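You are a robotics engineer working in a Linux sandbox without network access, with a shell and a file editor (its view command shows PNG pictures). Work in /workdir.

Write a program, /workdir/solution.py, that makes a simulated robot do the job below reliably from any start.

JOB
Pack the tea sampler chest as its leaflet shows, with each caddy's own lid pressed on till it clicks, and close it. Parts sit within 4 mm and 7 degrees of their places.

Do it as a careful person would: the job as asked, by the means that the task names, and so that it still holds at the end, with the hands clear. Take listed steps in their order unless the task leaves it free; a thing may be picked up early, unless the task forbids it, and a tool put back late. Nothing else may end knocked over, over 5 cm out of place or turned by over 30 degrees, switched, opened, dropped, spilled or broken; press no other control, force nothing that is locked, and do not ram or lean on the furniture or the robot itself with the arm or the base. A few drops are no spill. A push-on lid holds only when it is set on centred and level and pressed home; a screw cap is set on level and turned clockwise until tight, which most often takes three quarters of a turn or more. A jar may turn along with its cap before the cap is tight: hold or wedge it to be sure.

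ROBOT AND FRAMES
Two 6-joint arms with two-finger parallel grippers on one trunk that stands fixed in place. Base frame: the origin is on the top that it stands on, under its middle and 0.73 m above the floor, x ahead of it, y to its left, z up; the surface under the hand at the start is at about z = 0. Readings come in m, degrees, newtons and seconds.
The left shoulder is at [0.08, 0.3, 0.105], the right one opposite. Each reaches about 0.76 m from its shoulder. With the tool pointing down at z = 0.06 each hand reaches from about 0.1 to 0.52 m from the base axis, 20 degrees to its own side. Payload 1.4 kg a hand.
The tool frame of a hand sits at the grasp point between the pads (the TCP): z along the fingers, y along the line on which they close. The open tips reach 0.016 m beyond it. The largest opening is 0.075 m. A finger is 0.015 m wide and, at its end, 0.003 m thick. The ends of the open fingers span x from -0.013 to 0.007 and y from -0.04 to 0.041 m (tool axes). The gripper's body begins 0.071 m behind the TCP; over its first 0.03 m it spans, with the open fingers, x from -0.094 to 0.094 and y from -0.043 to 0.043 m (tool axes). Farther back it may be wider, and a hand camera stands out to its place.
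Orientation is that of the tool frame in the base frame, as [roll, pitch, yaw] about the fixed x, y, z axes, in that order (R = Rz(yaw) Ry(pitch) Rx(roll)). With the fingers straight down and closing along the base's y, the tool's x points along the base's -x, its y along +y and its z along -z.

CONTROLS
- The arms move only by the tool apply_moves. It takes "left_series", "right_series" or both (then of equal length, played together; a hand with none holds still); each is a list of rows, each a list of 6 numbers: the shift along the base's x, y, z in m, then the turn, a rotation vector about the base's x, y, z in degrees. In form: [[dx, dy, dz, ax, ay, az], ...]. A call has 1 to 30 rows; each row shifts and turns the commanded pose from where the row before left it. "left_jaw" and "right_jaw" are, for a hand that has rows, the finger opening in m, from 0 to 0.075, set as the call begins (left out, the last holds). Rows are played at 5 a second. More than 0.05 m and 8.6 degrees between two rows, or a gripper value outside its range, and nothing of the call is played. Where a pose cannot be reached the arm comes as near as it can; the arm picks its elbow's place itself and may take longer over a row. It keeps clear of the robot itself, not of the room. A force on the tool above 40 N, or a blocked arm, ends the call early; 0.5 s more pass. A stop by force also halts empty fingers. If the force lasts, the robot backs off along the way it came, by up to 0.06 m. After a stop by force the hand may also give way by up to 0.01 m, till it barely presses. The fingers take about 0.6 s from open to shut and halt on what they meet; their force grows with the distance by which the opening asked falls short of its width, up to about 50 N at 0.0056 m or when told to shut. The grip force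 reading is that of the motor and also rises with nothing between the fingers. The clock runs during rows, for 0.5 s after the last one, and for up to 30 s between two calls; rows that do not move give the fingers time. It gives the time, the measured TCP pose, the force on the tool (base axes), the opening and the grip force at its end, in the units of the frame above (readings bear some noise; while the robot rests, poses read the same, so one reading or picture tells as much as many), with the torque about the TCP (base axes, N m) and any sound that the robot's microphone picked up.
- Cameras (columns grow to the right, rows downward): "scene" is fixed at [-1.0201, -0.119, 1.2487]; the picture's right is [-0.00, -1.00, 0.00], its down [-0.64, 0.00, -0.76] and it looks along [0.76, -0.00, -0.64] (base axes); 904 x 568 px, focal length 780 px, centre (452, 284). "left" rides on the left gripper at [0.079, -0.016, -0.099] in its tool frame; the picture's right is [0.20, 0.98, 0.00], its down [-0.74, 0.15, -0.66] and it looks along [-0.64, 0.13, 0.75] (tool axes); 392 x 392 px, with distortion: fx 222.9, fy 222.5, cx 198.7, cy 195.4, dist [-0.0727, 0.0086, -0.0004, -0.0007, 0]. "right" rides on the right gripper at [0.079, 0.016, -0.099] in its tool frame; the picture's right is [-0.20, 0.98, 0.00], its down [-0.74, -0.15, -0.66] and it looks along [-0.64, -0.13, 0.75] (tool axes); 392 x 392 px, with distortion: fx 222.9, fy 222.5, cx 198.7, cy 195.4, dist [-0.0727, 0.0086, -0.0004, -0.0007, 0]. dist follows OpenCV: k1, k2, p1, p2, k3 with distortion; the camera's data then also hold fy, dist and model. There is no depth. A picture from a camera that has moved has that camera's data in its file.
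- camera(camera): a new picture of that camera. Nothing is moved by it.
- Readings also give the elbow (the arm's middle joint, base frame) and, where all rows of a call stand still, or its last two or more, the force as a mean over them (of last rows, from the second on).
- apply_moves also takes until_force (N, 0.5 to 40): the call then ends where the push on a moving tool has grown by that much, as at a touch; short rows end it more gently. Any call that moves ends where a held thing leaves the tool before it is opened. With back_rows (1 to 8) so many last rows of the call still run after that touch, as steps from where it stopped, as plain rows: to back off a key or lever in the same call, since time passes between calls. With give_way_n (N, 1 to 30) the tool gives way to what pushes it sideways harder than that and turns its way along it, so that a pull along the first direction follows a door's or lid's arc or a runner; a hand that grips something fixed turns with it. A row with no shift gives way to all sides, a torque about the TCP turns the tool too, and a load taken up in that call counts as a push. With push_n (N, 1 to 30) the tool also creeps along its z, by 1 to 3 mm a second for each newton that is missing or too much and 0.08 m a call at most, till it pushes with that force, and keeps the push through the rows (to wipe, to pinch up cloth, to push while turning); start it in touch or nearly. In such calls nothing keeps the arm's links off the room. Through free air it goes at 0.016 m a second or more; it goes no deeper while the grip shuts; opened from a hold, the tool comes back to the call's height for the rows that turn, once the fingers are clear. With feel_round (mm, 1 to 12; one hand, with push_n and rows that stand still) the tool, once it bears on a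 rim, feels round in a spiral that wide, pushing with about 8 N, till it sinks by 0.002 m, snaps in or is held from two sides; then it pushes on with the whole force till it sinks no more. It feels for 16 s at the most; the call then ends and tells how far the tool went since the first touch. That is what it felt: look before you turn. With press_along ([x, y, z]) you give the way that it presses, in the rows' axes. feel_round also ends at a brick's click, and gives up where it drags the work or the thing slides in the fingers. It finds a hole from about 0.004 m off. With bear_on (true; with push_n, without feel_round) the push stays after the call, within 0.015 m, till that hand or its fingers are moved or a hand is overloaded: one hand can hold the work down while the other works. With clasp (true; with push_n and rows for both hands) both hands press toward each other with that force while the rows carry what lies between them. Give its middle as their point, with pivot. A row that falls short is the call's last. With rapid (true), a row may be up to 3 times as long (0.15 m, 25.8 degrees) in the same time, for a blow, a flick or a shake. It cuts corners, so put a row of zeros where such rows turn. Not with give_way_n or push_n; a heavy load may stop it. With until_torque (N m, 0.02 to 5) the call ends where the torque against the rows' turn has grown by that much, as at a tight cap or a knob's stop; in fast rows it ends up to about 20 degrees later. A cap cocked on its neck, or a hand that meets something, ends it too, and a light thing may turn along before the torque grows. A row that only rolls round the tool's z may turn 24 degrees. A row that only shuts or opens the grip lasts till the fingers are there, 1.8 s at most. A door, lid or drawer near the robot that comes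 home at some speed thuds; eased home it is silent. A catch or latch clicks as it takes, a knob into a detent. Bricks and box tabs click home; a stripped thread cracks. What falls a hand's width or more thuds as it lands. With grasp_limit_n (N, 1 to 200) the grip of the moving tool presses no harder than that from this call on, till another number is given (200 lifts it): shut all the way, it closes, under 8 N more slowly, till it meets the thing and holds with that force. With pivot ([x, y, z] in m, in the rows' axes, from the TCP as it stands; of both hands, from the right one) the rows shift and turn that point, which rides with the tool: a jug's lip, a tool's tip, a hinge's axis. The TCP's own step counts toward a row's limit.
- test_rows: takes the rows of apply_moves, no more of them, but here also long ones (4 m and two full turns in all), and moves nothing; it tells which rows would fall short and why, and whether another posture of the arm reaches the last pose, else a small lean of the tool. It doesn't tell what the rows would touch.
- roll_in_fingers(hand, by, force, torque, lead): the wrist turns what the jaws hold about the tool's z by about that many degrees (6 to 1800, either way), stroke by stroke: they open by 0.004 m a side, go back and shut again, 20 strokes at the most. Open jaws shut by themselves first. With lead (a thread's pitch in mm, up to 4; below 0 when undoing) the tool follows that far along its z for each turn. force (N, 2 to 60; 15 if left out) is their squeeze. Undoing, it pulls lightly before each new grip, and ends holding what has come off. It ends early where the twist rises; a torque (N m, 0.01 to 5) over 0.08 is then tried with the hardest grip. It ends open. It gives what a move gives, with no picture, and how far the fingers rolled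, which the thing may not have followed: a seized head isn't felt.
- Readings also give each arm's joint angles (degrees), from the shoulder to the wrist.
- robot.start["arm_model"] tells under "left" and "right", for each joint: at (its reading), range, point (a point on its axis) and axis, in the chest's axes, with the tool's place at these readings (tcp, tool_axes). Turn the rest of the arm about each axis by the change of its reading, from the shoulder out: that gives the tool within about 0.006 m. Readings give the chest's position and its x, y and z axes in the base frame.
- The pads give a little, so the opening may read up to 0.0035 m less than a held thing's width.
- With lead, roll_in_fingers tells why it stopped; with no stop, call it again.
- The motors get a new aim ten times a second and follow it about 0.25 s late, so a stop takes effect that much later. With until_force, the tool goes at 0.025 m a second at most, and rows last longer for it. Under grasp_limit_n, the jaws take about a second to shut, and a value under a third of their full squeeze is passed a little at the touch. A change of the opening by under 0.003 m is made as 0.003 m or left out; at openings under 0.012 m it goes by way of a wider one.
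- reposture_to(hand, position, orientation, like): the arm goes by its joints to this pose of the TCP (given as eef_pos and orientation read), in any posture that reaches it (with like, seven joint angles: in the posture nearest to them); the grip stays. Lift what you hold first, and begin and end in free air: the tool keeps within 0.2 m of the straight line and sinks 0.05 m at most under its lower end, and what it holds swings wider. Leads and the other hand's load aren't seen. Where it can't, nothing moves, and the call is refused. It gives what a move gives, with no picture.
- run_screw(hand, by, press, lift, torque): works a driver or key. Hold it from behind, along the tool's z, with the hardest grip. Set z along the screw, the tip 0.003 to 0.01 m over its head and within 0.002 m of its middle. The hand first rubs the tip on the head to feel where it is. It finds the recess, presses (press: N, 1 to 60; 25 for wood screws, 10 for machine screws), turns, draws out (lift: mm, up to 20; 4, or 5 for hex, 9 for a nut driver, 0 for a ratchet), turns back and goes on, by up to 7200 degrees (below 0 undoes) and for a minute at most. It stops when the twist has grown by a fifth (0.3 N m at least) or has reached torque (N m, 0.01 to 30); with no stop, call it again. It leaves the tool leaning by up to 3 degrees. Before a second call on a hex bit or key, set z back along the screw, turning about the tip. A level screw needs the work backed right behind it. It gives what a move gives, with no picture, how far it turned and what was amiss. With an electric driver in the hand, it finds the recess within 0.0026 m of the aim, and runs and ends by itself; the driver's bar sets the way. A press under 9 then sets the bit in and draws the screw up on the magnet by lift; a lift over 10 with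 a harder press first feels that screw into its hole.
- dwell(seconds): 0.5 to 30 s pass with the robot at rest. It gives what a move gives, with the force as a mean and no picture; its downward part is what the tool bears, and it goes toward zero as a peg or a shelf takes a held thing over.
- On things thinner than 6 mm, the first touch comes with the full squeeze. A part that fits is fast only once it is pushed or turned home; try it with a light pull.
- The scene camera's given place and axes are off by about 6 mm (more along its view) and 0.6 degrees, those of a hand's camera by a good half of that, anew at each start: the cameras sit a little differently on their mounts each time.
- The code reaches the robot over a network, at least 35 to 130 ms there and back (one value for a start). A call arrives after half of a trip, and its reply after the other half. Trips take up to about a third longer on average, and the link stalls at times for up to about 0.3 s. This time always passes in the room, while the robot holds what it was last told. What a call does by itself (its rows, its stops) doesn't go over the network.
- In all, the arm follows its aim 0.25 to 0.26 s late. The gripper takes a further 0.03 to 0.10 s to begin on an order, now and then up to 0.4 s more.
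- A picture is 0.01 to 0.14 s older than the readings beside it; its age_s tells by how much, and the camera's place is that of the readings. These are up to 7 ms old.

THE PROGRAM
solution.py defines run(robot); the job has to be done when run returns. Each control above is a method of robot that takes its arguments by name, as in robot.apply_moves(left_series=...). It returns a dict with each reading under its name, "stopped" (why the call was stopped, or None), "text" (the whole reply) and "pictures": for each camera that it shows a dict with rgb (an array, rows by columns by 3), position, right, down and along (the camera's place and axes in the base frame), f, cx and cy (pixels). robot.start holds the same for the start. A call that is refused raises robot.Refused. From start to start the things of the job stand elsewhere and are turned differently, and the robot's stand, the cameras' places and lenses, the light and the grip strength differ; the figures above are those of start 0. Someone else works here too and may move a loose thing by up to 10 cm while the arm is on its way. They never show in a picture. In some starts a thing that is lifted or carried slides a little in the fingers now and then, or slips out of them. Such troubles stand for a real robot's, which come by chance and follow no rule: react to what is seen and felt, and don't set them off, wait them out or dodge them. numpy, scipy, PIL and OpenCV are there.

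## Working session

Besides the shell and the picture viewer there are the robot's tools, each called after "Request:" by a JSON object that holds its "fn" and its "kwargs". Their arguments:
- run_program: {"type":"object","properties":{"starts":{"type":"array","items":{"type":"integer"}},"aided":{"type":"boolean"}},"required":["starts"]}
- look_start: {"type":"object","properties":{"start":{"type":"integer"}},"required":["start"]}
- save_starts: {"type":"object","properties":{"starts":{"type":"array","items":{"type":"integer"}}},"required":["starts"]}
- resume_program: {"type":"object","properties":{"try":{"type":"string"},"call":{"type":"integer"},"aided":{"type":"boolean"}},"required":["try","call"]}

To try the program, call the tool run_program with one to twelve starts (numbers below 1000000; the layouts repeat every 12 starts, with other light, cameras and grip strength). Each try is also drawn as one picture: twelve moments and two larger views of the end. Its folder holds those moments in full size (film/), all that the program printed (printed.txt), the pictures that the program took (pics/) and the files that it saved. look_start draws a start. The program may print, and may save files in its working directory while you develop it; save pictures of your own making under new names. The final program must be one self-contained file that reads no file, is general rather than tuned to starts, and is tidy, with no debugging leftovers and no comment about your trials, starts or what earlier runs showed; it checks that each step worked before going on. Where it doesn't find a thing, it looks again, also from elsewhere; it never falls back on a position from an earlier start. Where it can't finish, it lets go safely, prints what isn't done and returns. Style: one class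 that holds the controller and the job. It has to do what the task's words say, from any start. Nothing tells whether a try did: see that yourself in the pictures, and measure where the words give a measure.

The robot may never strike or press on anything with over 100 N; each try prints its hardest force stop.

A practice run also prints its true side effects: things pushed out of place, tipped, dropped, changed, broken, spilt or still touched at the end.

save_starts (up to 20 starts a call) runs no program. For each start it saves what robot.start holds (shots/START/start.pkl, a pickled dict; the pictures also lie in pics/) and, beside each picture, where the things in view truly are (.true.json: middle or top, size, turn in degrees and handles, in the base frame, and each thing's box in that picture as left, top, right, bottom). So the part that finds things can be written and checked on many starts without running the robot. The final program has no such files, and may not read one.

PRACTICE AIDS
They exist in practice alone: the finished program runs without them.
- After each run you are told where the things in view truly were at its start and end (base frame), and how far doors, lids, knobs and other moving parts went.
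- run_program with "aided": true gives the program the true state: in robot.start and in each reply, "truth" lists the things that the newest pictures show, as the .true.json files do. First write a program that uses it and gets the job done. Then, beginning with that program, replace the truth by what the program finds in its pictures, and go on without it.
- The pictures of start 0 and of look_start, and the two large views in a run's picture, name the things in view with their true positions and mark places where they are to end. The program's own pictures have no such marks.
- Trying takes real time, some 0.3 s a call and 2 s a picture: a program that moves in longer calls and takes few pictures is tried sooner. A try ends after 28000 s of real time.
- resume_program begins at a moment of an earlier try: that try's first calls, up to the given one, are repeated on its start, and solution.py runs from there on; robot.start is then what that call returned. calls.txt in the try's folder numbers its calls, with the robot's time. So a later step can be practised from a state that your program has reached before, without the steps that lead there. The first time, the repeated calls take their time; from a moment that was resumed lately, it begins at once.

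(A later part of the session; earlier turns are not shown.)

```bash
cd /workdir && sed -n 1,520p packer.py
```

```text
"""Packs the tea sampler chest: dividers, caddies, caddy lids, chest lid.

Every part is located by fitting its edges in the pictures of a hand camera.  The same fits
calibrate the arms, whose readings are off by some millimetres and degrees.  Poses are 4 x 4
matrices in metres, shapes are written in millimetres.
"""
from functools import cache
from itertools import product
from types import SimpleNamespace

import cv2
import numpy as np
from numpy.linalg import inv, norm
from scipy.linalg import eigh
from scipy.spatial import ConvexHull
from scipy.spatial.transform import Rotation

MM = 1e-3
DEG = np.pi / 180
MM_DEG = np.array([MM] * 3 + [DEG] * 3)

# Arm: joint limits, dead band from friction and stiffness (N m / rad) of the six joints.
LOWER = np.array([-140, -84, 12, -85, -80, -114]) * DEG
UPPER = np.array([140, 112, 170, 85.5, 80, 114]) * DEG
DEAD_BAND = np.array([0.12, 0.6, 0.45, 0.3, 0.2, 0.3]) * DEG
STIFFNESS = np.array([80, 80, 80, 10, 10, 10.0])
MOST_DRIFT = np.array([3, 3, 3, 0.7, 0.7, 0.7]) * MM_DEG
WRIST_TO_TCP = np.array([0.044, 0, 0.1663])
FINGERS_DOWN = np.diag([-1.0, 1, -1])
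TCP_TO_PINCH = 0.009
CAMERA_MOUNT = {'right': [79, 16.2, -99.2, -29.48, -36.24, 96.78],
                'left': [79, -16.2, -99.2, -34.36, -27.96, 74.73]}
# Calibration of an arm, in mm and degrees: joint offsets, sag of joints 2 to 5, play of joint 1,
# shift and turn of the camera on its mount, of the arm's foot, and of the tool in this posture.
CALIBRATION = np.r_[np.zeros(6), 0.38, 0.35, -0.9, -0.8, 0.12, np.zeros(10), -0.4, np.zeros(7)]
CALIBRATION_SPREAD = np.r_[0.7, 0.7, 0.7, 2.5, 2, 2.5, 0.2, 0.3, 0.3, 0.4, 0.03,
                           3, 3, 3, 0.3, 0.3, 0.3, 3, 3, 2, 0.2, 0.3, 0.5,
                           0.4, 0.4, 0.4, 0.1, 0.1, 0.1]

# Posts of the hands, by direction from the arm's foot (degrees, to its inner side) and distance,
# with a height for parking and a turn of the hand for looking round.
PARKED = {'right': (-15, 0.2, 0.125), 'left': (5, 0.14, 0.125)}
SWEEP = {'right': (-60, 70), 'left': (5, 70)}
SURVEY = {'right': [(10, 0.35, 0), (-15, 0.35, 0), (-38, 0.33, 0), (-20, 0.18, 0), (20, 0.18, 0),
                    (60, 0.17, 0), (62, 0.31, 0), (35, 0.31, 0)],
          'left': [(20, 0.17, 0), (60, 0.17, 0), (55, 0.25, -75), (55, 0.3, 0), (55, 0.25, 75)]}
# Views of the chest: distance before its middle, turn of the hand (None: facing it), height and tilt.
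CHEST_VIEWS = [(0.06, None, 0.12, 0), (0, -85, 0.1, 0), (0, 0, 0.14, 0), (0, 85, 0.1, 0), (0.03, None, 0.09, 25)]
MEETING_PLACES = [(0.24, 0), (0.3, 0), (0.24, -0.06)]
TRAVEL_HEIGHT = 0.088
OUT_OF_REACH, PASSABLE = -1000, -20

# How an edge shows: its inner side is paler, darker or painted, it is any step, or a thin line.
PALE, DARK, PAINT, BORDER, STEP, PALE_LINE, DARK_LINE, LINE = range(8)
# The paints in RGB, in a light in which the table looks like TABLE.
TABLE = np.array([160, 120, 82.0])
PAINTS = {'red': [170, 42, 38], 'yellow': [176, 136, 26], 'green': [66, 102, 40],
          'blue': [52, 84, 134], 'purple': [104, 42, 92], 'black': [50, 42, 40]}
SURFACES = {'table': TABLE, 'shade': [110, 82, 58], 'wood': [84, 47, 28], 'paper': [165, 152, 145],
            **PAINTS, 'blue side': [98, 102, 122]}

# The leaflet's plan: each caddy's cell, in mm in the chest's frame, whose plate faces -y.
CELLS = {'red': (-51, 25.5), 'yellow': (0, 25.5), 'green': (51, 25.5),
         'blue': (-51, -25.5), 'purple': (0, -25.5), 'black': (51, -25.5)}
# Sizes of the parts in mm; widths and lengths are halves.
CHEST_X, CHEST_Y, SLOT, SLOT_X = 85, 59.5, 2.75, 25.5
DIVIDER_Y, DIVIDER_TOP, CADDY_SHOULDER = 1.95, 34, 46.5
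LEAF = [(5.6, 35.3), (0.2, 33.4), (-5, 27.2), (-5.2, 19.1), (0.2, 21), (5.4, 27.2)]
RACK_HEIGHT, RACK_PITCH, CHEST_FLOOR, CHEST_RIM = 0.014, 0.033, 0.006, 0.03
LEAFLET_PLAN, LEAFLET_LEAN, WALL_BEHIND = [(250, 40, 0, -1), (210, 20, 20, 1)], 26 * DEG, 135

# The kinds of things.
# Seeing them.  turns: like positions in a full turn; error: how well a fit tells the pose (mm, degrees);
# proof: the least evidence for a find; postures: how many are tried for a fallen one; level, mark and plan:
# the height at which it is sought from above, what shows there (None: its paint), and nested rectangles
# (half length, half width, middle, sign) in which that is or is not expected.
# Handling them.  widths: between the fingers, by the hand's yaw; leeway and slack: how much wider these open,
# as a rule and in a tight place; pinch: the height of the grip; steepest: the hand's tilt; force: the squeeze;
# slip: how far it may slide in the grip (mm, degrees); hover and lift: heights before and after taking it.
KINDS = {
    'chest': SimpleNamespace(
        turns=2, error=[0.15, 0.15, 0.2, 0.1, 0.1, 0.07], proof=300,
        level=40, mark='ridge', plan=[(80, 54, 0, 1), (73, 48, 0, 0), (62, 36, 0, -1)]),
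    'divider': SimpleNamespace(
        turns=2, error=[0.3, 0.1, 0.5, 0.5, 0.3, 0.1], proof=200,
        level=39, mark='ridge', plan=[(68, 3, 0, -1), (52, 3, 0, 1)],
        widths={0: 0.004}, leeway=0.02, slack=0.012, pinch=0.022, steepest=20, force=40,
        slip=[1.5, 0.3, 4, 1, 6, 0.7], hover=0.04, lift=0.045),
    'caddy': SimpleNamespace(
        turns=4, error=[0.4, 0.4, 0.7, 1, 1, 0.7], proof=85, postures=250,
        level=33, mark=None, plan=[(45, 45, 0, -1), (34, 34, 0, 0), (24, 24, 0, 1)],
        widths={0: 0.044}, leeway=0.022, slack=0.004, pinch=0.0415, steepest=20, force=40,
        slip=[0.7, 0.3, 4, 0.7, 3.5, 0.7], hover=0.04, lift=0.065),
    'lid': SimpleNamespace(
        turns=24, error=[0.3, 0.3, 0.8, 2, 2, 1], proof=50, postures=50,
        level=11, mark=None, plan=[(32, 32, 0, -1), (24, 24, 0, 0), (17, 17, 0, 1)],
        widths={0: 0.04}, leeway=0.02, slack=0.005, pinch=0.0095, steepest=25, force=35,
        slip=[0.7, 0.3, 2, 1, 4, 0.7], hover=0.035, lift=0.028),
    'cover': SimpleNamespace(
        turns=2, error=[0.3, 0.3, 0.4, 0.2, 0.2, 0.1], proof=300, postures=250,
        level=30, mark='wood', plan=[(115, 90, 0, -1), (95, 70, 0, 0), (85, 60, 0, 1)],
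        widths={0: 0.012, 90: 0.04}, leeway=0.026, slack=0.015, pinch=0.055, steepest=35, force=50,
        slip=[1.5, 0.3, 4, 1, 6, 0.7], hover=0.035, lift=0.05),
    'jaws': SimpleNamespace(turns=1, error=[0.4, 0.3, 0.5, 0.5, 0.5, 0.5], slip=np.zeros(6))}

# Spreads of a pose (mm, degrees): of a thing on the table, after a fall, in the fingers, in its seat and
# just let go; of a tool far from the postures in which it was calibrated; and what counts as in place.
RESTING = np.array([4, 4, 0.2, 0.2, 0.2, 5.0])
TUMBLED = np.array([15, 15, 15, 20, 20, 20.0])
GRIPPED = np.array([1, 0.3, 1, 0.5, 1, 0.3])
SEATED = np.array([1.5, 1.5, 0.1, 0.2, 0.2, 2])
RELEASED = np.array([0.8, 0.8, 0.2, 0.3, 0.3, 1])
UNUSUAL_POSTURE = np.array([6, 6, 6, 1.5, 1.5, 1.5])
IN_PLACE = np.array([3, 3, 2, 3, 3, 5])
# Where to aim, in mm, when a thing catches on the rim of its seat.
SEEKING = [(0, 0)] + [(radius * np.cos(angle * DEG), radius * np.sin(angle * DEG))
                      for radius, angles in ((2.2, (0, 180, 60, 240, 120, 300)), (4, range(20, 360, 45)))
                      for angle in angles]


class TeaChestPacker:
    """The controller of the two arms, and the job."""

    def __init__(self, robot):
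        self.robot, self.heard, self.chance = robot, '', np.random.default_rng(0)
        self.state, self.covariance = np.zeros(0), np.zeros((0, 0))
        self.right, self.left = self.add_arm('right', 1), self.add_arm('left', -1)
        self.arms = {'right': self.right, 'left': self.left}
        self.take_readings(robot.start)
        for arm in self.arms.values():
            arm.command = self.forward(arm, arm.joints)
        self.things, self.nothing = [], self.add_unknowns(np.zeros(6), np.zeros(6))
        self.chest = self.add_thing('chest', 'chest', self.chest_shape())
        self.dividers = [self.add_thing(length + ' divider', 'divider', self.divider_shape(half))
                         for length, half in (('long', 78), ('short', 52), ('short', 52))]
        self.caddies = {colour: self.add_thing(colour + ' caddy', 'caddy', self.caddy_shape(colour == 'yellow'), colour)
                        for colour in CELLS}
        self.lids = {colour: self.add_thing(colour + ' lid', 'lid', self.lid_shape(), colour) for colour in CELLS}
        self.cover = self.add_thing('chest lid', 'cover', self.cover_shape())
        self.packed, self.missed, self.table, self.leaflet = [], [], None, None
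        trunk = [self.box((-22, 22), (-22, 22), (0, 900)), self.box((-50, 50), (-50, 50), (0, 70))]
        self.fixtures = trunk + [self.box((-10, 120), (y - 100, y + 100), (0, 25)) for y in (-300, 300)]

    # ------------------------------------------------------------------ poses

    @staticmethod
    def pose(rotation=np.eye(3), position=(0, 0, 0)):
        result = np.eye(4)
        result[:3, :3], result[:3, 3] = rotation, position
        return result

    def motion(self, vector):
        """The pose of a shift followed by a rotation vector."""
        vector = np.asarray(vector, float)
        return self.pose(cv2.Rodrigues(vector[3:])[0], vector[:3])

    @staticmethod
    def vector(pose):
        return np.r_[pose[:3, 3], Rotation.from_matrix(pose[:3, :3]).as_rotvec()]

    def flat(self, x=0.0, y=0.0, z=0.0, yaw=0.0):
        return self.motion([x, y, z, 0, 0, yaw])

    @staticmethod
    def carry(pose, points):
        return np.asarray(points) @ pose[:3, :3].T + pose[:3, 3]

    @staticmethod
    def yaw_of(pose):
        return np.arctan2(pose[1, 0], pose[0, 0])

    @staticmethod
    def turn(axis, angle):
        return cv2.Rodrigues(np.eye(3)[axis] * angle)[0]

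    def hand_pose(self, position, yaw, tilt=0.0):
        """Fingers down, the camera looking along yaw; a tilt points the fingers that way too."""
        return self.pose(self.turn(2, yaw) @ self.turn(1, -tilt) @ FINGERS_DOWN, position)

    # ------------------------------------------------------------------ arm model

    def forward(self, arm, joints):
        """The tool's pose by the arm's drawing."""
        forearm = joints[1] + joints[2] - np.pi / 2
        pitch = forearm + joints[3] - np.pi / 2
        out = (0.02 + 0.264 * np.sin(joints[1]) + 0.245 * np.cos(forearm)
               + 0.06 * np.sin(forearm) - 0.074 * np.sin(pitch))
        height = (0.105 + 0.264 * np.cos(joints[1]) - 0.245 * np.sin(forearm)
                  + 0.06 * np.cos(forearm) - 0.074 * np.cos(pitch))
        wrist = [0.06 + out * np.cos(joints[0]), -0.3 * arm.sign + out * np.sin(joints[0]), height]
        rotation = (self.turn(2, joints[0]) @ self.turn(1, pitch) @ self.turn(0, joints[4])
                    @ self.turn(2, joints[5]) @ FINGERS_DOWN)
        return self.pose(rotation, wrist + rotation @ WRIST_TO_TCP)

    def inverse(self, arm, pose):
        """The joints for a pose by the arm's drawing, whatever their limits."""
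        x, y, z = pose[:3, 3] - pose[:3, :3] @ WRIST_TO_TCP - [0.06, -0.3 * arm.sign, 0.105]
        azimuth = np.arctan2(y, x)
        local = self.turn(2, -azimuth) @ pose[:3, :3] @ FINGERS_DOWN
        pitch = np.arctan2(local[0, 2], local[2, 2])
        out, up = np.hypot(x, y) - 0.02 + 0.074 * np.sin(pitch), z + 0.074 * np.cos(pitch)
        span, lower, upper = np.hypot(out, up), np.hypot(0.245, 0.06), 0.264
        at_shoulder = np.arccos(np.clip((upper**2 + span**2 - lower**2) / (2 * upper * span), -1, 1))
        at_elbow = np.arccos(np.clip((upper**2 + lower**2 - span**2) / (2 * upper * lower), -1, 1))
        shoulder = np.arctan2(out, up) - at_shoulder
        elbow = np.pi - at_elbow + np.arctan2(0.06, 0.245)
        return np.array([azimuth, shoulder, elbow, pitch - shoulder - elbow + np.pi,
                         -np.arcsin(local[1, 2]), np.arctan2(local[1, 0], local[1, 1])])

    def jacobian(self, arm, joints):
        here = self.forward(arm, joints)
        return np.array([self.difference(self.forward(arm, joints + step), here) / 1e-6
                         for step in 1e-6 * np.eye(6)]).T

    @staticmethod
    def difference(pose, origin):
        """Shift and rotation vector from origin to pose, in base axes."""
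        turn = Rotation.from_matrix(pose[:3, :3] @ origin[:3, :3].T).as_rotvec()
        return np.r_[pose[:3, 3] - origin[:3, 3], turn]

    def displaced(self, pose, step):
        """A pose after a shift and a turn about its own origin, both in base axes."""
        return self.pose(self.motion(step)[:3, :3] @ pose[:3, :3], pose[:3, 3] + step[:3])

    @staticmethod
    def joint_errors(calibration, joints, play):
        """How far the links stand from their motors' readings."""
        loads = [np.sin(joints[1]), np.cos(joints[1] + joints[2] - 1.81) - 1,
                 -np.sin(joints[1:4].sum()), np.sin(joints[4])]
        return (calibration[:6] + np.r_[-calibration[10] * play, calibration[6:10] * loads, 0]) * DEG

    def tool(self, arm, joints=None, calibration=None):
        """The tool's true pose, as far as the arm is calibrated."""
        joints = arm.joints if joints is None else joints
        calibration = self.state[arm.slot] if calibration is None else calibration
        true_joints = joints + self.joint_errors(calibration, joints, arm.play)
        return (self.motion(calibration[17:23] * MM_DEG) @ self.forward(arm, true_joints)
                @ self.motion(calibration[23:] * MM_DEG))

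    def mount(self, arm, calibration=None):
        """The camera's pose in the tool frame."""
        calibration = self.state[arm.slot] if calibration is None else calibration
        return (self.motion(CAMERA_MOUNT[arm.side] * MM_DEG)
                @ self.motion(calibration[11:17] * MM_DEG))

    def solve(self, arm, pose):
        """The joint readings at which the tool truly has this pose."""
        calibration = self.state[arm.slot]
        true_joints = self.inverse(arm, inv(self.motion(calibration[17:23] * MM_DEG)) @ pose
                                   @ inv(self.motion(calibration[23:] * MM_DEG)))
        joints = true_joints - self.joint_errors(calibration, true_joints, arm.play)
        joints = true_joints - self.joint_errors(calibration, joints, arm.play)
        swing = joints[0] - arm.joints[0]
        if abs(swing) > 0.04 * DEG:
            joints[0] += (np.sign(swing) - arm.play) * calibration[10] * DEG
        return joints

    def margin(self, arm, pose):
        """The least distance of a joint from its limit at this pose; negative out of reach."""
        joints = self.solve(arm, pose)
        if joints[2] < 15 * DEG:
            return -1.0
        return min((joints - LOWER).min(), (UPPER - joints).min())

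    # ------------------------------------------------------------------ motion

    def take_readings(self, reply):
        for side, arm in self.arms.items():
            raw = np.array(reply[side + '_joint angles'])[[0, 1, 3, 4, 5, 6]] * DEG
            joints = (raw - [0, 0, 0, 0, np.pi / 2, 0]) * [arm.sign, 1, 1, 1, -arm.sign, -arm.sign]
            turn = Rotation.from_euler('xyz', reply[side + '_orientation'], degrees=True)
            read = self.pose(turn.as_matrix(), reply[side + '_eef_pos'])
            weights = np.array([5, 5, 5, 1, 1, 1.0])
            rows = np.vstack([self.jacobian(arm, joints) * weights[:, None], np.eye(6)])
            miss = np.r_[self.difference(read, self.forward(arm, joints)) * weights, np.zeros(6)]
            joints += np.linalg.lstsq(rows, miss, rcond=None)[0]
            if arm.joints is not None:
                arm.play = np.clip(arm.play + (joints[0] - arm.joints[0]) / (0.12 * DEG), -1, 1)
            arm.joints = joints
            arm.gap = reply[side + '_finger_gap']
            arm.force = np.array(reply.get(side + '_mean force', reply[side + '_ft_force']))
        self.reply = reply
        self.heard += str(reply.get('heard', ''))

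    def play_rows(self, arm, commands, **options):
        """Sends joint commands as rows.  Tells whether all of them were played."""
        rows, last = [], arm.command
        for joints in commands:
            goal = self.forward(arm, joints)
            step = self.difference(goal, last)
            parts = int(max(norm(step[:3]) / 0.049, norm(step[3:]) / (8.5 * DEG))) + 1
            rows += [np.r_[step[:3], step[3:] / DEG] / parts] * parts
            last = goal
        for first in range(0, len(rows), 30):
            series = [row.tolist() for row in rows[first:first + 30]]
            reply = self.robot.apply_moves(**{arm.side + '_series': series}, **options)
            self.take_readings(reply)
            if reply['stopped'] or any('out of reach' in key for key in reply):
                if self.right.held or self.left.held:
                    self.take_readings(self.robot.dwell(seconds=1))
                arm.command = self.forward(arm, arm.joints)
                self.check_grips()
                return False
        arm.command = last
        self.check_grips()
        return True

    def check_grips(self):
        """Raises LookupError if what a hand should hold is gone."""
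        for arm in self.arms.values():
            thing = arm.held
            if thing and arm.gap < 0.45 * arm.grasp.width:
                pose, arm.held, thing.fallen = self.frame(thing), None, True
                self.attach(thing, None, self.raised(pose, -self.heights(thing, pose).min()), TUMBLED)
                raise LookupError(f'the {thing.name} slipped out of the fingers')

    def follow(self, arm, path, touching=False, **options):
        """Leads the joints along a path, with the lead that their friction needs.

        The robot's own commanded pose drifts, which is made up for after each move in free air.
        """
        commands, last = [], arm.joints
        for joints in path:
            moving = np.abs(joints - last) > 0.03 * DEG
            arm.heading = np.where(moving, np.sign(joints - last), arm.heading)
            last = np.where(moving, joints, last)
            commands.append(np.clip(joints + arm.heading * DEAD_BAND, LOWER - 2 * DEG, UPPER + 2 * DEG))
        done = self.play_rows(arm, commands, **options)
        if done and not touching:
            drift = self.difference(self.forward(arm, arm.joints + arm.heading * DEAD_BAND), arm.command)
            arm.command = self.displaced(arm.command, 0.4 * drift.clip(-MOST_DRIFT, MOST_DRIFT))
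        return done

    def line(self, arm, start, goal, pace=0.02):
        """The joints along a straight line between two poses, by pace metres a row."""
        step = self.difference(goal, start)
        count = int(max(norm(step[:3]) / pace, norm(step[3:]) / (5 * DEG))) + 2
        shares = (1 - np.cos(np.pi * np.arange(1, count + 1) / count)) / 2
        return [self.solve(arm, self.displaced(start, step * share)) for share in shares]

    def swing(self, arm, start, goal):
        """The joints on an even turn between two poses, which takes the tool round the arm's foot."""
        first, last = self.solve(arm, start), self.solve(arm, goal)
        count = int(max(norm(goal[:3, 3] - start[:3, 3]) / 0.03, abs(last - first).max() / (6 * DEG))) + 2
        shares = np.arange(1, count + 1) / count
        return [first + (last - first) * share for share in (shares + (1 - np.cos(np.pi * shares)) / 2) / 2]

    def move(self, arm, goal, pace=0.02, **options):
        return self.follow(arm, self.line(arm, self.tool(arm), goal, pace), **options)

    def leaned(self, arm, pose):
        """The pose, with the fingers pointed away from the arm's foot as far as the joints need."""
        outward = pose[:2, 3] - arm.foot
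        axis = np.array([outward[1], -outward[0], 0]) / norm(outward)
        choices = [self.pose(cv2.Rodrigues(axis * lean * DEG)[0] @ pose[:3, :3], pose[:3, 3])
                   for lean in range(0, 64, 3)]
        return max(choices, key=lambda choice: min(self.margin(arm, choice), 2 * DEG))

    def raised(self, pose, height):
        return self.flat(z=height) @ pose

    def heights(self, thing, pose):
        return self.carry(pose, thing.shape.hulls[0])[:, 2]

    def headroom(self, pose, points):
        """How far points in the tool frame are above the height at which they clear all things."""
        tops = [self.heights(thing, self.frame(thing)).max() + 0.015 for thing in self.things
                if thing.base is not None and not hasattr(thing.parent, 'joints')]
        return self.carry(pose, points[:, :3])[:, 2].min() - max([TRAVEL_HEIGHT] + tops)

    def bulk(self, arm):
        """Points of a hand and of what it holds, in the tool frame, with the room that each needs."""
        points = self.hand(round(arm.gap, 2)).points
        if not arm.held:
            return points
        return np.vstack([points, self.bare(self.carry(self.in_hand(arm), arm.held.shape.hulls[0]))])

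    def aloft(self, arm, pose, sag=0.0):
        """The pose, raised and leaned till the hand and what it holds are above all things, but for a sag."""
        points = self.bulk(arm)
        for _ in range(4):
            lack = -self.headroom(pose, points) - sag
            if lack > 2 * MM:
                pose = self.leaned(arm, self.raised(pose, lack))
        return pose

    def other(self, arm):
        return self.left if arm.side == 'right' else self.right

    def retreats(self, arm, pose):
        """Lists of stops by which the tool may draw back from a pose toward the arm's foot."""
        azimuth, radius = self.bearing(arm, pose)
        drawn = self.aloft(arm, self.leaned(arm, self.flat(*(arm.foot - pose[:2, 3]) / 4, 0.02) @ pose))
        posts = [self.post(arm, np.clip(azimuth, *SWEEP[arm.side]), inner, 0.12)
                 for inner in (0.28, 0.21, 0.14) if inner < max(radius + 0.04, 0.22)]
        return [[], [drawn]] + [[post] for post in posts] + [[drawn, post] for post in posts]

    def route(self, arm, first, last):
        """The joints on the shortest way between two poses aloft that comes no nearer to a fixture than need be."""
        points, solids = self.bulk(arm), self.fixtures + self.hand_solids(self.other(arm))
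        wanted = np.minimum(self.rooms(first, points, solids), self.rooms(last, points, solids)).clip(None, 0.008)
        plans = [[first, *out, *back[::-1], last]
                 for out, back in product(self.retreats(arm, first), self.retreats(arm, last))]
        swings = [[joints for leg in zip(stops, stops[1:]) for joints in self.swing(arm, *leg)] for stops in plans]
        routes = []
        for swing in sorted(swings, key=len):
            poses = [self.aloft(arm, self.tool(arm, joints), 0.006) for joints in swing[:-1]]
            lack = max((wanted - self.rooms(pose, points, solids)).max() for pose in poses)
            routes.append((lack + 1e-4 * len(swing), [self.solve(arm, pose) for pose in poses] + swing[-1:]))
            if lack < 3 * MM:
                break
        return min(routes, key=lambda route: route[0])[1]

    def travel(self, arm, goal, **options):
        """Takes the tool over all things to a pose."""
        other, start = self.other(arm), self.tool(arm)
        if not other.parked and not other.held:
            self.park(other)
        arm.parked, step = False, self.difference(goal, start)
        if norm(step[:2]) < 0.012 and norm(step[3:]) < 10 * DEG:
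            return self.move(arm, goal, **options)
        first, last = self.aloft(arm, start), self.aloft(arm, goal)
        path = self.line(arm, start, first) if first is not start else []
        path += self.route(arm, first, last)
        path += self.line(arm, last, goal) if last is not goal else []
        return self.follow(arm, path, **options)

    def park(self, arm):
        other = self.other(arm)
        was_parked, other.parked = other.parked, True
        try:
            self.travel(arm, self.post(arm, *PARKED[arm.side]))
        finally:
            other.parked = was_parked
        arm.parked = True

    def post(self, arm, azimuth, radius, height, turn=0, tilt=0):
        """A pose over the table, by its direction (degrees, to the arm's inner side) and distance from the foot.

        It is nearer to the foot if the leaflet is in the way.
        """
        azimuth, turn = arm.sign * azimuth * DEG, arm.sign * turn * DEG
        tilt = np.arctan2(*-self.in_hand(arm)[0:3:2, 2]).clip(-45 * DEG, 45 * DEG) if arm.held else tilt * DEG
        for radius in np.arange(radius, 0.125, -0.015):
            place = arm.foot + radius * np.array([np.cos(azimuth), np.sin(azimuth)])
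            pose = self.aloft(arm, self.leaned(arm, self.hand_pose([*place, height], azimuth + turn, tilt)))
            if self.leaflet is None or self.room(pose, self.bulk(arm), [self.leaflet]) > 0.01:
                break
        return pose

    def set_jaw(self, arm, opening, force=200):
        self.take_readings(self.robot.apply_moves(**{
            arm.side + '_series': [[0.0] * 6] * 3, arm.side + '_jaw': opening, 'grasp_limit_n': force}))

    # ------------------------------------------------------------------ shapes

    @staticmethod
    def edge(start, end, out, cue, rounding=None, spacing=3.5):
        """Sample points along an edge, as rows: point, tangent, outward side, rounding, cue.

        An edge with a rounding, even of zero, counts only where it is part of the outline.
        """
        start, span = np.array(start, float), np.subtract(end, start)
        count = max(1, round(norm(span) / spacing - 0.7))
        rest = np.r_[span / norm(span), out / norm(out), -1 if rounding is None else rounding * MM, cue]
        points = start + np.outer(np.arange(1, count + 1) / (count + 1), span)
        return np.c_[points * MM, np.tile(rest, (count, 1))]

    def arc(self, radius, height, out, cue, rounding=None):
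        """A quarter of a level circle; out gives the radial and the upward part."""
        rows = []
        for angle in np.arange(5, 90, 10) * DEG:
            radial, along = self.turn(2, angle).T[:2]
            point = radius * radial + [0, 0, height]
            rows.append(self.edge(point - along, point + along, out[0] * radial + [0, 0, out[1]],
                                  cue, rounding))
        return np.vstack(rows)

    def outline(self, x, corners, cue, spacing):
        """The edges of a figure that is drawn anticlockwise, by y and z, on an upright face."""
        corners = np.c_[np.full(len(corners), x), corners]
        return np.vstack([self.edge(start, end, np.cross(end - start, [1, 0, 0]), cue, spacing=spacing)
                          for start, end in zip(corners, np.roll(corners, -1, 0))])

    def moved_edges(self, edges, pose):
        directions = edges[:, 3:9] @ np.kron(np.eye(2), pose[:3, :3].T)
        return np.c_[self.carry(pose, edges[:, :3]), directions, edges[:, 9:]]

    def block(self, x, y, bottom, top, cue, rounding=0.0):
        """A quarter of the outline of an upright block with these half widths."""
        x, y, bottom, top = x - rounding, y - rounding, bottom + rounding, top - rounding
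        rows = [self.edge((x, y, bottom), (x, y, top), (1, 1, 0), cue, rounding)]
        for z, up in ((bottom, -1), (top, 1)):
            rows += [self.edge((0, y, z), (x, y, z), (0, 1, up), cue, rounding),
                     self.edge((x, 0, z), (x, y, z), (1, 0, up), cue, rounding)]
        return np.vstack(rows)

    @staticmethod
    def solid(points):
        """The planes that bound the hull of these points."""
        return np.unique(ConvexHull(np.multiply(points, MM)).equations.round(7), axis=0)

    def shape(self, edges, boxes, drums=()):
        """A thing that is symmetric in x and y, from the edges and boxes of one quarter."""
        flips = [(x, y) for x in (1, -1) for y in (1, -1)]
        edges = np.vstack([np.vstack(edges) * ([x, y, 1] * 3 + [1, 1]) for x, y in flips])
        corners = {frozenset((x * i, y * j, k) for i in (x0 or -x1, x1) for j in (y0 or -y1, y1) for k in z)
                   for x0, x1, y0, y1, *z in boxes for x, y in flips}
        hulls = [sorted(points) for points in corners]
        hulls += [[(radius * np.cos(angle), radius * np.sin(angle), k)
                   for angle in np.arange(12) * np.pi / 6 for k in z] for radius, *z in drums]
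        return SimpleNamespace(edges=edges, solids=[self.solid(points) for points in hulls],
                               hulls=[np.vstack(hulls) * MM], size=np.vstack(hulls).max(0) * MM)

    def chest_shape(self):
        """A dark box with a pale liner, whose slots take the dividers."""
        x, y, in_x, in_y, top, rim, floor = 78.4, 52.85, 74.8, 49.25, 40, 30.7, 7.4
        edges = [self.block(CHEST_X, CHEST_Y, 0, rim, DARK),
                 self.edge((x, SLOT, top), (x, in_y, top), (1, 0, 0), PALE),
                 self.edge((in_x, SLOT, top), (in_x, in_y, top), (-1, 0, 0), PALE),
```

```bash
cd /workdir && sed -n 520,960p packer.py
```

```text
                 self.edge((in_x, SLOT, top), (in_x, in_y, top), (-1, 0, 0), PALE),
                 self.edge((in_x, SLOT, floor), (in_x, in_y, floor), (0, 0, -1), PALE, spacing=7),
                 self.edge((in_x, SLOT, floor), (in_x, SLOT, top), (0, -1, 0), PALE),
                 self.edge((in_x, SLOT, top), (x, SLOT, top), (0, -1, 0), PALE)]
        for first, last, side in ((0, SLOT_X - SLOT, 1), (in_x, SLOT_X + SLOT, -1)):
            edges += [self.edge((first, y, top), (last, y, top), (0, 1, 0), PALE),
                      self.edge((first, in_y, top), (last, in_y, top), (0, -1, 0), PALE),
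                      self.edge((first, in_y, floor), (last, in_y, floor), (0, 0, -1), PALE, spacing=7),
                      self.edge((last, in_y, floor), (last, in_y, top), (side, 0, 0), PALE),
                      self.edge((last, in_y, top), (last, y, top), (side, 0, 0), PALE)]
        return self.shape(edges, [(x, CHEST_X, 0, CHEST_Y, 0, rim), (0, CHEST_X, y, CHEST_Y, 0, rim),
                                  (0, CHEST_X, 0, CHEST_Y, 0, floor), (in_x, x, SLOT, y, floor, top),
                                  (0, SLOT_X - SLOT, in_y, y, floor, top), (SLOT_X + SLOT, x, in_y, y, floor, top)])

    def divider_shape(self, x):
        """A board on edge with this half length; the long one has two notches in its top."""
        y, top = DIVIDER_Y, DIVIDER_TOP
        spans = [(0, x)] if x < CHEST_Y else [(0, SLOT_X - SLOT), (x, SLOT_X + SLOT)]
        edges = [self.edge((x, -y, top), (x, y, top), (1, 0, 0), PALE, spacing=1.5)]
        for first, last in spans:
            edges += [self.edge((first, y, top), (last, y, top), (0, 1, 0), PALE, spacing=2.5),
                      self.edge((last, -y, top), (last, y, top), (last - first, 0, 0), PALE, spacing=1.5)]
        edges += [self.edge((x, y, 0), (x, y, top), (1, 1, 0), STEP, 0),
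                  self.edge((SLOT, y, 0), (x, y, 0), (0, 1, -1), STEP, 0, spacing=5)]
        return self.shape(edges, [(0, x, 0, y, 0, top)])

    @cache
    def board_shape(self, x):
        """A divider in any posture: the border and notches of a face; a thin flange hides the other face."""
        y, top = DIVIDER_Y, DIVIDER_TOP
        sides, mouth = ([(SLOT, -1)], 0) if x < CHEST_Y else ([(SLOT_X - SLOT, 1), (SLOT_X + SLOT, -1)], top)
        edges = [self.edge((0, y, top), (x, y, top), (0, 1, 1), BORDER),
                 self.edge((0, y, 0), (x, y, 0), (0, 1, -1), BORDER),
                 self.edge((x, y, 0), (x, y, top), (1, 1, 0), BORDER)]
        edges += [self.edge((side, y, mouth), (side, y, top / 2), (out, 0, 0), PALE, spacing=1.5)
                  for side, out in sides]
        shape = self.shape(edges, [(0, x, 0, y, 0, top)])
        shape.solids.append(self.box((-x - 3, x + 3), (-0.3, 0.3), (-3, top + 3)))
        return shape

    def caddy_shape(self, dark_print):
        """A square tin with a round neck; each side shows a leaf in a frame."""
        half, body, top, frame, low, high = 21.9, CADDY_SHOULDER, 55.3, 17.6, 4.8, 41
        line, patch = (DARK_LINE, DARK) if dark_print else (PALE_LINE, PALE)
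        edges = [self.block(half, half, 0, body, PAINT, 3), self.arc(15.4, top, (1, 0), DARK)]
        boxes = [(0, half, 0, frame + 1, low - 1, high + 1), (0, frame + 1, 0, half, low - 1, high + 1),
                 (0, half - 1.5, 0, half - 1.5, 1.5, body - 1)]
        shape = self.shape(edges, boxes, [(17, body - 1, top)])
        border = [(-frame, low), (frame, low), (frame, high), (-frame, high)]
        label = np.vstack([self.outline(half, border, line, 3.5), self.outline(half, LEAF, patch, 1.7)])
        for quarter in range(4):
            shape.edges = np.vstack([shape.edges, self.moved_edges(label, self.flat(yaw=quarter * np.pi / 2))])
        return shape

    def lid_shape(self):
        """A round cap with a thin ring on its top."""
        radius, top, rounding = 20, 13.7, 1
        edges = [self.arc(radius - rounding, top - rounding, (1, 1), PAINT, rounding),
                 self.arc(radius, 0, (1, -1), PAINT, 0), self.arc(14.2, top, (1, 0), LINE),
                 self.edge((0, 0, 0), (0, 0, top), (1, 1, 0), PAINT, radius), self.arc(17.6, 0, (1, 0), DARK)]
        return self.shape(edges, [], [(radius - 0.5, 0, top)])

    def cover_shape(self):
        """A dark frame with two windows and a handle on the bar between them."""
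        x, y, top, in_x, in_y, bar, wall = CHEST_X, CHEST_Y, 44, 71.3, 45.7, 6.8, 5.1
        edges = [self.block(x, y, 0, top, DARK),
                 self.edge((0, in_y, top), (in_x, in_y, top), (0, -1, 0), STEP),
                 self.edge((0, bar, top), (in_x, bar, top), (0, 1, 0), STEP),
                 self.edge((in_x, bar, top), (in_x, in_y, top), (-1, 0, 0), STEP),
                 self.edge((0, y - wall, 0), (x - wall, y - wall, 0), (0, -1, -1), DARK, 0),
                 self.edge((x - wall, 0, 0), (x - wall, y - wall, 0), (-1, 0, -1), DARK, 0),
                 self.block(20, 6, top, 66, STEP, 1)]
        return self.shape(edges, [(x - wall, x, 0, y, 0, top), (0, x, y - wall, y, 0, top),
                                  (0, x, 0, bar, top - 5, top), (in_x, x, 0, y, top - 5, top),
                                  (0, x, in_y, y, top - 5, top), (0, 19.5, 0, 5.5, top, 65.5)])

    def jaws_shape(self, gap):
        """The two fingers and the gripper's body in the tool frame."""
        y, tip, front, back, thickness = gap / MM / 2 - 0.55, 15, 7, -8.8, 3.4
        inner_tip, inner_root = (back, y, tip - 3), (-59.15, y + 3.6, tip - 56)
        outer_tip, outer_bend = (front, y + thickness, tip - 2), (5, y + 9.25, -11.5)
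        edges = np.vstack([self.edge(inner_tip, inner_root, (-1, -1, 1), DARK, spacing=2),
                           self.edge(outer_tip, outer_bend, (0, 1, 0), DARK, spacing=1.5),
                           self.edge((front, y, tip), (front, y + thickness, tip), (0, 0, 1), DARK, spacing=1),
                           self.edge((back, y, tip), (front, y, tip), (0, -1, 1), DARK, spacing=2)])
        finger = np.array([inner_tip, inner_root, outer_tip, outer_bend, (-5.5, y, tip), (5.5, y, tip),
                           (5.5, y, -46), (-8.7, y + 36, -46), (-47, y + 36, -46)])
        body = [(x, side, z) for x in (-60, 8) for side in (-94, 94) for z in (-110, -62)]
        return SimpleNamespace(edges=np.vstack([edges, edges * ([1, -1, 1] * 3 + [1, 1])]),
                               hulls=[finger * MM, finger * [1, -1, 1] * MM],
                               solids=[self.solid(points) for points in (finger, finger * [1, -1, 1], body)])

    # ------------------------------------------------------------------ what is known

    def add_unknowns(self, values, spread):
        slot = slice(len(self.state), len(self.state) + len(values))
        self.state = np.r_[self.state, values]
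        self.covariance = np.pad(self.covariance, (0, len(values)))
        self.covariance[slot, slot] = np.diag(np.square(spread))
        return slot

    def add_arm(self, side, sign):
        return SimpleNamespace(side=side, sign=sign, foot=np.array([0.06, -0.3 * sign]), joints=None, play=0.0,
                               heading=np.zeros(6), last_look=np.zeros(6), held=None, grasp=None, parked=False,
                               slot=self.add_unknowns(CALIBRATION, CALIBRATION_SPREAD))

    def add_thing(self, name, kind, shape, colour='black'):
        """A thing's pose is its base on its parent (the table, a thing or an arm), corrected by its unknowns."""
        thing = SimpleNamespace(name=name, kind=kind, shape=shape, colour=colour, parent=None, base=None, home=None,
                                fallen=False, rest=5 * MM if kind == 'divider' else 0.0,
                                handhold=17 * MM if name == 'short divider' else 0.0,
                                slot=self.add_unknowns(np.zeros(6), np.zeros(6)))
        self.things.append(thing)
        return thing

    def frame(self, owner, state=None):
        """The pose of a thing or of an arm's tool; that of the table for None."""
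        state = self.state if state is None else state
        if owner is None:
            return np.eye(4)
        if hasattr(owner, 'joints'):
            return self.tool(owner, calibration=state[owner.slot])
        return self.frame(owner.parent, state) @ owner.base @ self.motion(state[owner.slot])

    def attach(self, thing, parent, base, spread, frame=np.eye(4)):
        """Notes that a thing has this pose on a parent, give or take spread in a frame of its own."""
        thing.parent, thing.base = parent, base
        self.state[thing.slot] = self.covariance[thing.slot] = self.covariance[:, thing.slot] = 0
        self.covariance[thing.slot, thing.slot] = self.variance(spread, frame)

    @staticmethod
    def variance(spread, frame=np.eye(4)):
        """The covariance of shifts and turns (mm, degrees) that are made in a frame."""
        axes = frame[:3, :3]
        effects = np.block([[axes, np.cross(frame[:3, 3], axes, axis=0)], [0 * axes, axes]]) * spread * MM_DEG
        return effects @ effects.T

    def camera_pose(self, arm, state=None):
        state = self.state if state is None else state
        return self.frame(arm, state) @ self.mount(arm, state[arm.slot])

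    def seen_from(self, arm, thing, state=None):
        """A thing's pose in the frame of an arm's camera."""
        return inv(self.camera_pose(arm, state)) @ self.frame(thing, state)

    def sensitivity(self, arm, thing, state):
        """How a thing's pose before the camera changes with each unknown."""
        result, here = np.zeros((6, len(state))), inv(self.seen_from(arm, thing, state))
        indices, owner = set(np.r_[arm.slot]), thing
        while owner is not None:
            indices.update(np.r_[owner.slot])
            owner = getattr(owner, 'parent', None)
        for index in indices:
            changed = state.copy()
            changed[index] += 1e-5
            step = here @ self.seen_from(arm, thing, changed) / 1e-5
            result[:, index] = np.r_[step[:3, 3], step[2, 1], step[0, 2], step[1, 0]]
        return result

    def absorb(self, arm, thing, fit):
        """Updates all unknowns by a fitted pose, as an iterated Kalman filter."""
        state = self.state
        for _ in range(3):
            rows = self.sensitivity(arm, thing, state)
            miss = self.vector(inv(self.seen_from(arm, thing, state)) @ fit.pose) + rows @ (state - self.state)
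            shared = self.covariance @ rows.T
            weight = inv(np.eye(6) + fit.information @ (rows @ shared + self.variance(KINDS[thing.kind].error)))
            state = self.state + shared @ weight @ (fit.information @ miss - fit.slope)
            if norm(miss[3:]) < DEG and norm(miss[:3]) < 4 * MM:
                break
        self.state = state
        self.covariance -= shared @ weight @ fit.information @ shared.T
        self.covariance = (self.covariance + self.covariance.T) / 2

    # ------------------------------------------------------------------ pictures

    def take_picture(self, arm):
        picture = self.robot.camera(camera=arm.side)['pictures'][arm.side]
        kept = 0.9 * np.exp(-norm(arm.joints - arm.last_look) / (25 * DEG))
        arm.last_look, local = arm.joints, slice(arm.slot.stop - 6, arm.slot.stop)
        self.state[local] *= kept
        self.covariance[local] *= kept
        self.covariance[:, local] *= kept
        self.covariance[local, local] += (1 - kept**2) * np.diag(CALIBRATION_SPREAD[-6:]**2)
        arm = SimpleNamespace(**vars(arm))
        jaws = SimpleNamespace(kind='jaws', shape=self.jaws_shape(arm.gap), colour='black',
                               parent=arm, base=np.eye(4), slot=self.nothing)
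        rgb = cv2.GaussianBlur(picture['rgb'].astype(np.float32), (0, 0), 0.6)
        tones, cast = self.tone(rgb[:len(rgb) * 2 // 3:4, ::4]), np.zeros(3)
        for _ in range(2):
            table = self.nearest_surface(tones - cast) < 2
            if table.mean() > 0.1:
                cast = np.median(tones[table], axis=0) - self.tone(TABLE)
        return SimpleNamespace(arm=arm, jaws=jaws, rgb=rgb, cast=cast, surfaces=None, lens=picture['dist'],
                               focal=np.array([picture['f'], picture['fy']]),
                               centre=np.array([picture['cx'], picture['cy']]) - 0.5)

    @staticmethod
    def tone(rgb):
        """Colours on a scale on which light and shade count little."""
        logs = np.log(rgb + 10)
        return logs - 0.65 * logs.mean(-1, keepdims=True)

    def nearest_surface(self, tones):
        return norm(tones[..., None, :] - self.tone(np.array(list(SURFACES.values()))), axis=-1).argmin(-1)

    @staticmethod
    def project(view, points):
        depth = np.maximum(points[..., 2], 1e-3)
        x, y = points[..., 0] / depth, points[..., 1] / depth
        square = np.minimum(x * x + y * y, 4)
        k1, k2, p1, p2, _ = view.lens
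        scale = 1 + k1 * square + k2 * square**2 + 2 * p1 * y + 2 * p2 * x
        return np.stack([x * scale + p2 * square, y * scale + p1 * square], -1) * view.focal + view.centre

    @staticmethod
    def inside(view, pixels):
        return ((pixels > 3) & (pixels < np.array(view.rgb.shape[1::-1]) - 4)).all(-1)

    @staticmethod
    def sample(view, pixels):
        return cv2.remap(view.rgb, pixels.astype(np.float32), None, cv2.INTER_CUBIC,
                         borderMode=cv2.BORDER_REPLICATE).clip(0)

    @staticmethod
    def placed_solids(shape, pose, margin):
        return [planes @ inv(pose) - [0, 0, 0, margin] for planes in shape.solids]

    @staticmethod
    def rides_on(thing, holder):
        while thing is not None and thing is not holder:
            thing = getattr(thing, 'parent', None)
        return thing is not None

    def assembly(self, thing):
        """The shape of a thing with what rides on it: dividers add their edges, all else only hides."""
        edges, solids = [thing.shape.edges], list(thing.shape.solids)
        for rider in self.things:
            if self.rides_on(rider.parent, thing):
                pose = inv(self.frame(thing)) @ self.frame(rider)
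                solids += self.placed_solids(rider.shape, pose, 0 if rider.kind == 'divider' else MM)
                if rider.kind == 'divider':
                    edges.append(self.moved_edges(rider.shape.edges, pose))
        return SimpleNamespace(edges=np.vstack(edges), solids=solids)

    def obstacles(self, view, thing):
        """The solids, in the camera's frame, that may hide a thing."""
        camera, giver = self.camera_pose(view.arm), self.other(view.arm)
        solids = [planes @ camera for planes in self.hand_solids(giver)] if giver.held else []
        for other in self.things + [view.jaws]:
            if other.base is not None and not self.rides_on(other, thing):
                solids += self.placed_solids(other.shape, inv(camera) @ self.frame(other),
                                             2 * MM if other is view.jaws else 0.5 * MM)
        return solids

    @staticmethod
    def hidden(points, solids):
        """Which points have a solid between themselves and the camera."""
        planes = np.vstack(solids)
        firsts = np.cumsum([0] + [len(solid) for solid in solids[:-1]])
        slopes = points @ planes[:, :3].T + 1e-12
        crossings = -planes[:, 3] / slopes
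        entries = np.maximum.reduceat(np.where(slopes < 0, crossings, 0).clip(0), firsts, axis=1)
        exits = np.minimum.reduceat(np.where(slopes > 0, crossings, 1).clip(None, 1), firsts, axis=1)
        return (entries < exits).any(1)

    def visible_edges(self, view, shape, pose, obstacles):
        """A shape's edge points that the picture shows, with their tangents, outward normals and cues."""
        edges, rotation = shape.edges, pose[:3, :3]
        points, tangents = self.carry(pose, edges[:, :3]), edges[:, 3:6] @ rotation.T
        normals = np.cross(tangents, points)
        normals /= norm(normals, axis=1)[:, None]
        facing = (normals * (edges[:, 6:9] @ rotation.T)).sum(1)
        normals *= np.sign(facing)[:, None]
        points += edges[:, 9:10].clip(0) * normals
        least = np.where(edges[:, 9] >= 0, 0.707, np.where(edges[:, 10] >= PALE_LINE, 0.3, 0.15))
        shown = (abs(facing) > least) & self.inside(view, self.project(view, points))
        solids = obstacles + self.placed_solids(shape, pose, -0.2 * MM)
        if solids:
            shown[shown] = ~self.hidden(points[shown], solids)
        return points[shown], tangents[shown], normals[shown], edges[shown, 10].astype(int)

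    def find_edges(self, view, shape, colour, pose, obstacles, reach):
        """Searches across each visible edge, reach pixels to either side.

        Returns how far outside of the model each was found, how that changes with the pose,
        and how clear it is.
        """
        points, tangents, normals, cues = self.visible_edges(view, shape, pose, obstacles)
        if not len(points):
            return np.zeros(0), np.zeros((0, 6)), np.zeros(0)
        pixels = self.project(view, points)
        lens = np.stack([self.project(view, points + step) - pixels for step in 1e-5 * np.eye(3)], -1) / 1e-5
        along = np.einsum('nij,nj->ni', lens, tangents)
        along /= norm(along, axis=1)[:, None]
        across = along[:, ::-1] * [-1, 1]
        across *= np.sign(np.einsum('ni,nij,nj->n', across, lens, normals))[:, None]
        steps = np.arange(-reach - 4, reach + 4.1, 0.5)
        grid = pixels[:, None] + steps[:, None] * across[:, None]
        profile = sum(self.sample(view, grid + side * along[:, None]) for side in (-1.3, 0, 1.3)) / 3
        tones, steps = self.tone(profile) - view.cast, steps[8:-8]

        def at(shift, series=profile):
            return series[:, int(7 + 2 * shift):][:, :len(steps) + 2]

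        fall, ridge = at(-0.5) - at(0.5), (at(0) - (at(-2) + at(2)) / 2) / 2
        change = np.where(cues[:, None, None] >= PALE_LINE, ridge, fall)
        strength = norm(change, axis=2) / 3**0.5
        change /= at(0) + 10
        paler = change.sum(2) / (3**0.5 * norm(change, axis=2) + 1e-9)
        foreign = norm(tones - self.tone(np.array(PAINTS[colour])), axis=2)
        painted = ((np.minimum(at(1.5, foreign), at(3.5, foreign)) - at(-1.5, foreign))
                   / (norm(at(1.5, tones) - at(-1.5, tones), axis=2) + 1e-9))
        painted = -paler if colour == 'black' else painted + 0.2
        agreement = np.choose(cues[:, None], [paler, -paler, painted, 1, 1, paler, -paler, 1])
        clarity = strength * (1.5 * agreement - 0.3).clip(0, 1)
        before, middle, after = strength[:, :-2], strength[:, 1:-1], strength[:, 2:]
        clarity = clarity[:, 1:-1] * (middle >= before) * (middle >= after)
        best = np.arange(len(points)), np.argmax(clarity * np.exp(-0.5 * (steps / reach)**2), 1)
        bend = np.minimum((before - 2 * middle + after)[best], -1e-6)
        offsets = steps[best[1]] + 0.25 * (before - after)[best] / bend
        offsets -= 0.22 * np.sign(fall[:, 1:-1].sum(2)[best]) * (cues < PALE_LINE)

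        gradients = np.einsum('ni,nij->nj', across, lens) @ pose[:3, :3]
        rows = np.c_[gradients, np.cross(self.carry(inv(pose), points), gradients)]
        weights = np.minimum(clarity[best] / 8, 1) * (clarity[best] > 1.8) * ((cues < STEP) | (reach < 6))
        return np.where(weights > 0, offsets, 0), rows, weights

    @staticmethod
    def shows_face(pose):
        """Whether a divider with this pose before the camera is seen from the side rather than edge on."""
        return abs(pose[:3, 1] @ pose[:3, 3]) > 0.25 * norm(pose[:3, 3])

    def fit_pose(self, view, thing, start, covariance, reaches, guess=np.zeros(6)):
        """Fits a thing's pose before the camera to the picture, from a start of this covariance."""
        pose, prior = start @ self.motion(guess), inv(covariance)
        shape, obstacles = self.assembly(thing), self.obstacles(view, thing)
        if thing.kind == 'divider' and thing.fallen and self.shows_face(pose):
            shape = self.board_shape(thing.shape.size[0] / MM)
        elif thing.kind == 'divider' and thing.parent is None:
            obstacles.append(np.array([[0, 0, 1, -RACK_HEIGHT]]) @ self.camera_pose(view.arm))
        for reach in reaches:
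            offsets, rows, clarity = self.find_edges(view, shape, thing.colour, pose, obstacles, reach)
            rows[:, 5] *= thing.kind != 'lid'
            drift, step = self.vector(inv(start) @ pose), np.zeros(6)
            for softness in (0.5, 0.3, 0.2, 0.2):
                misses = offsets - rows @ step
                weighted = rows.T * clarity / (1 + (misses / (softness * reach))**2) / (0.25 * reach)**2
                step = np.linalg.solve(weighted @ rows + prior, weighted @ offsets - prior @ drift)
            pose = pose @ self.motion(step)
        misses = offsets - rows @ step
        matched = (clarity > 0) & (abs(misses) < max(0.9, 0.25 * reach))
        level = rows[:, :2] / (norm(rows[:, :3], axis=1)[:, None] + 1e-9)
        share = eigh(level[matched].T @ level[matched] + np.eye(2), level.T @ level + np.eye(2))[0][0]
        evidence = np.where(matched, clarity, -1) @ norm(rows[:, :3], axis=1) * 3.5 * MM
        return SimpleNamespace(view=view, pose=pose, information=weighted @ rows, slope=-weighted @ misses,
                               matched=matched.sum(), share=share, evidence=evidence,
                               surprise=(drift + step) @ prior @ (drift + step))

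    # ------------------------------------------------------------------ finding things

    def silhouette(self, view, thing, pose):
        """The pixels that a thing covers at a pose before the camera."""
        mask = np.zeros(view.rgb.shape[:2], np.uint8)
        for hull in thing.shape.hulls:
            points = self.carry(pose, hull)
            if points[:, 2].min() > 0.02:
                cv2.fillConvexPoly(mask, cv2.convexHull(self.project(view, points).astype(np.int32)), 1)
        return mask

    def uncovered(self, view, thing, things=None):
        """The pixels that show neither the gripper nor one of the known things, other than this one."""
        mask = np.ones(view.rgb.shape[:2], np.uint8)
        mask[int(0.75 * len(mask)):] = 0
        for other in (self.things if things is None else things) + [view.jaws]:
            if other.base is not None and not self.rides_on(other, thing):
                mask &= 1 - self.silhouette(view, other, self.seen_from(view.arm, other))
        return cv2.erode(mask, np.ones((7, 7)))

    def has_colour(self, view, thing, pose):
        """Whether a caddy or lid at a pose before the camera shows its own paint.  Sheen is white, and left out."""
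        if KINDS[thing.kind].mark:
            return True
        mask = cv2.erode(self.silhouette(view, thing, pose), np.ones((3, 3))) & self.uncovered(view, thing, [])
        seen = (view.rgb[mask > 0] + 10) / np.exp(view.cast + view.cast.mean() * 0.65 / 0.35) - 10
        known = np.array([*PAINTS.values(), TABLE]) * np.array([0.6] * 5 + [1, 1.2])[:, None]
        tints = (seen[:, None] - known) / SURFACES['paper']
        votes = np.bincount(norm(tints - tints[..., 1:2], axis=2).argmin(1), minlength=7)[:6] * ([1] * 5 + [0.22])
        return list(PAINTS)[votes.argmax()] == thing.colour

    def surface(self, view, name):
        """The pixels whose colour is nearest to that of the named surface."""
        if view.surfaces is None:
            view.surfaces = self.nearest_surface(self.tone(view.rgb) - view.cast)
        return np.array([key.startswith(name) for key in SURFACES])[view.surfaces]

    def from_above(self, view, image, places, level):
        """What an image of this view shows at places on a level; zero far from the camera."""
        points = self.carry(inv(self.camera_pose(view.arm)), np.dstack([places, np.full(places.shape[:2], level)]))
        pixels = self.project(view, points).astype(np.float32)
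        return cv2.remap(image.astype(np.float32), pixels, None, cv2.INTER_LINEAR) * (norm(points, axis=2) < 0.45)

    @staticmethod
    def grid(half, cell):
        return cell * np.dstack(np.meshgrid(*[np.arange(-half, half + 1)] * 2))

    def match(self, mark, plan, yaws, cell):
        """How well a plan fits a map of marks at each place, and at which of the yaws it does best."""
        plan, scores = np.array(plan) * [MM, MM, MM, 1], []
        places = self.grid(int(norm(plan[0, :2]) / cell) + 1, cell)
        for yaw in yaws:
            signs = np.zeros(places.shape[:2])
            for *sizes, middle, sign in plan:
                signs[(abs(places @ self.turn(2, yaw)[:2, :2] - [0, middle]) < sizes).all(2)] = sign
            template = (signs > 0) / (signs > 0).sum() - (signs < 0) / (signs < 0).sum()
            scores.append(cv2.filter2D(mark, -1, template, borderType=cv2.BORDER_CONSTANT))
        return np.max(scores, 0), np.array(yaws)[np.argmax(scores, 0)]

    def match_packed(self, view, places, cell):
        """How well the colours of the packed caddies fit the chest at each place, and at which yaw."""
        shown, yaws = self.uncovered(view, self.chest), np.arange(0, 360, 4) * DEG
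        scores = np.zeros((len(yaws), *places.shape[:2]), np.float32)
        for colour, caddy in self.caddies.items():
            if caddy.parent is self.chest:
                mark = cv2.blur(self.from_above(view, self.surface(view, colour) * shown, places, 0.055), (22, 22))
                for score, yaw in zip(scores, yaws):
                    shift = self.turn(2, yaw)[1::-1, :2] @ CELLS[colour] * MM / cell
                    score += np.roll(mark, -shift.round().astype(int), (0, 1)) / 4
        return scores.max(0), yaws[scores.argmax(0)]

    def peaks(self, scores, yaws, places, height):
        """The poses at the best few places of a map of scores."""
        found = []
        while len(found) < 4 and scores.max() > 0.12:
            best = np.unravel_index(scores.argmax(), scores.shape)
            found.append(self.flat(*places[best], height, yaws[best]))
            scores[norm(places - places[best], axis=2) < 0.025] = 0
        return found

    def proposals(self, view, thing):
        """Table poses at which a view from above looks most like the thing."""
```

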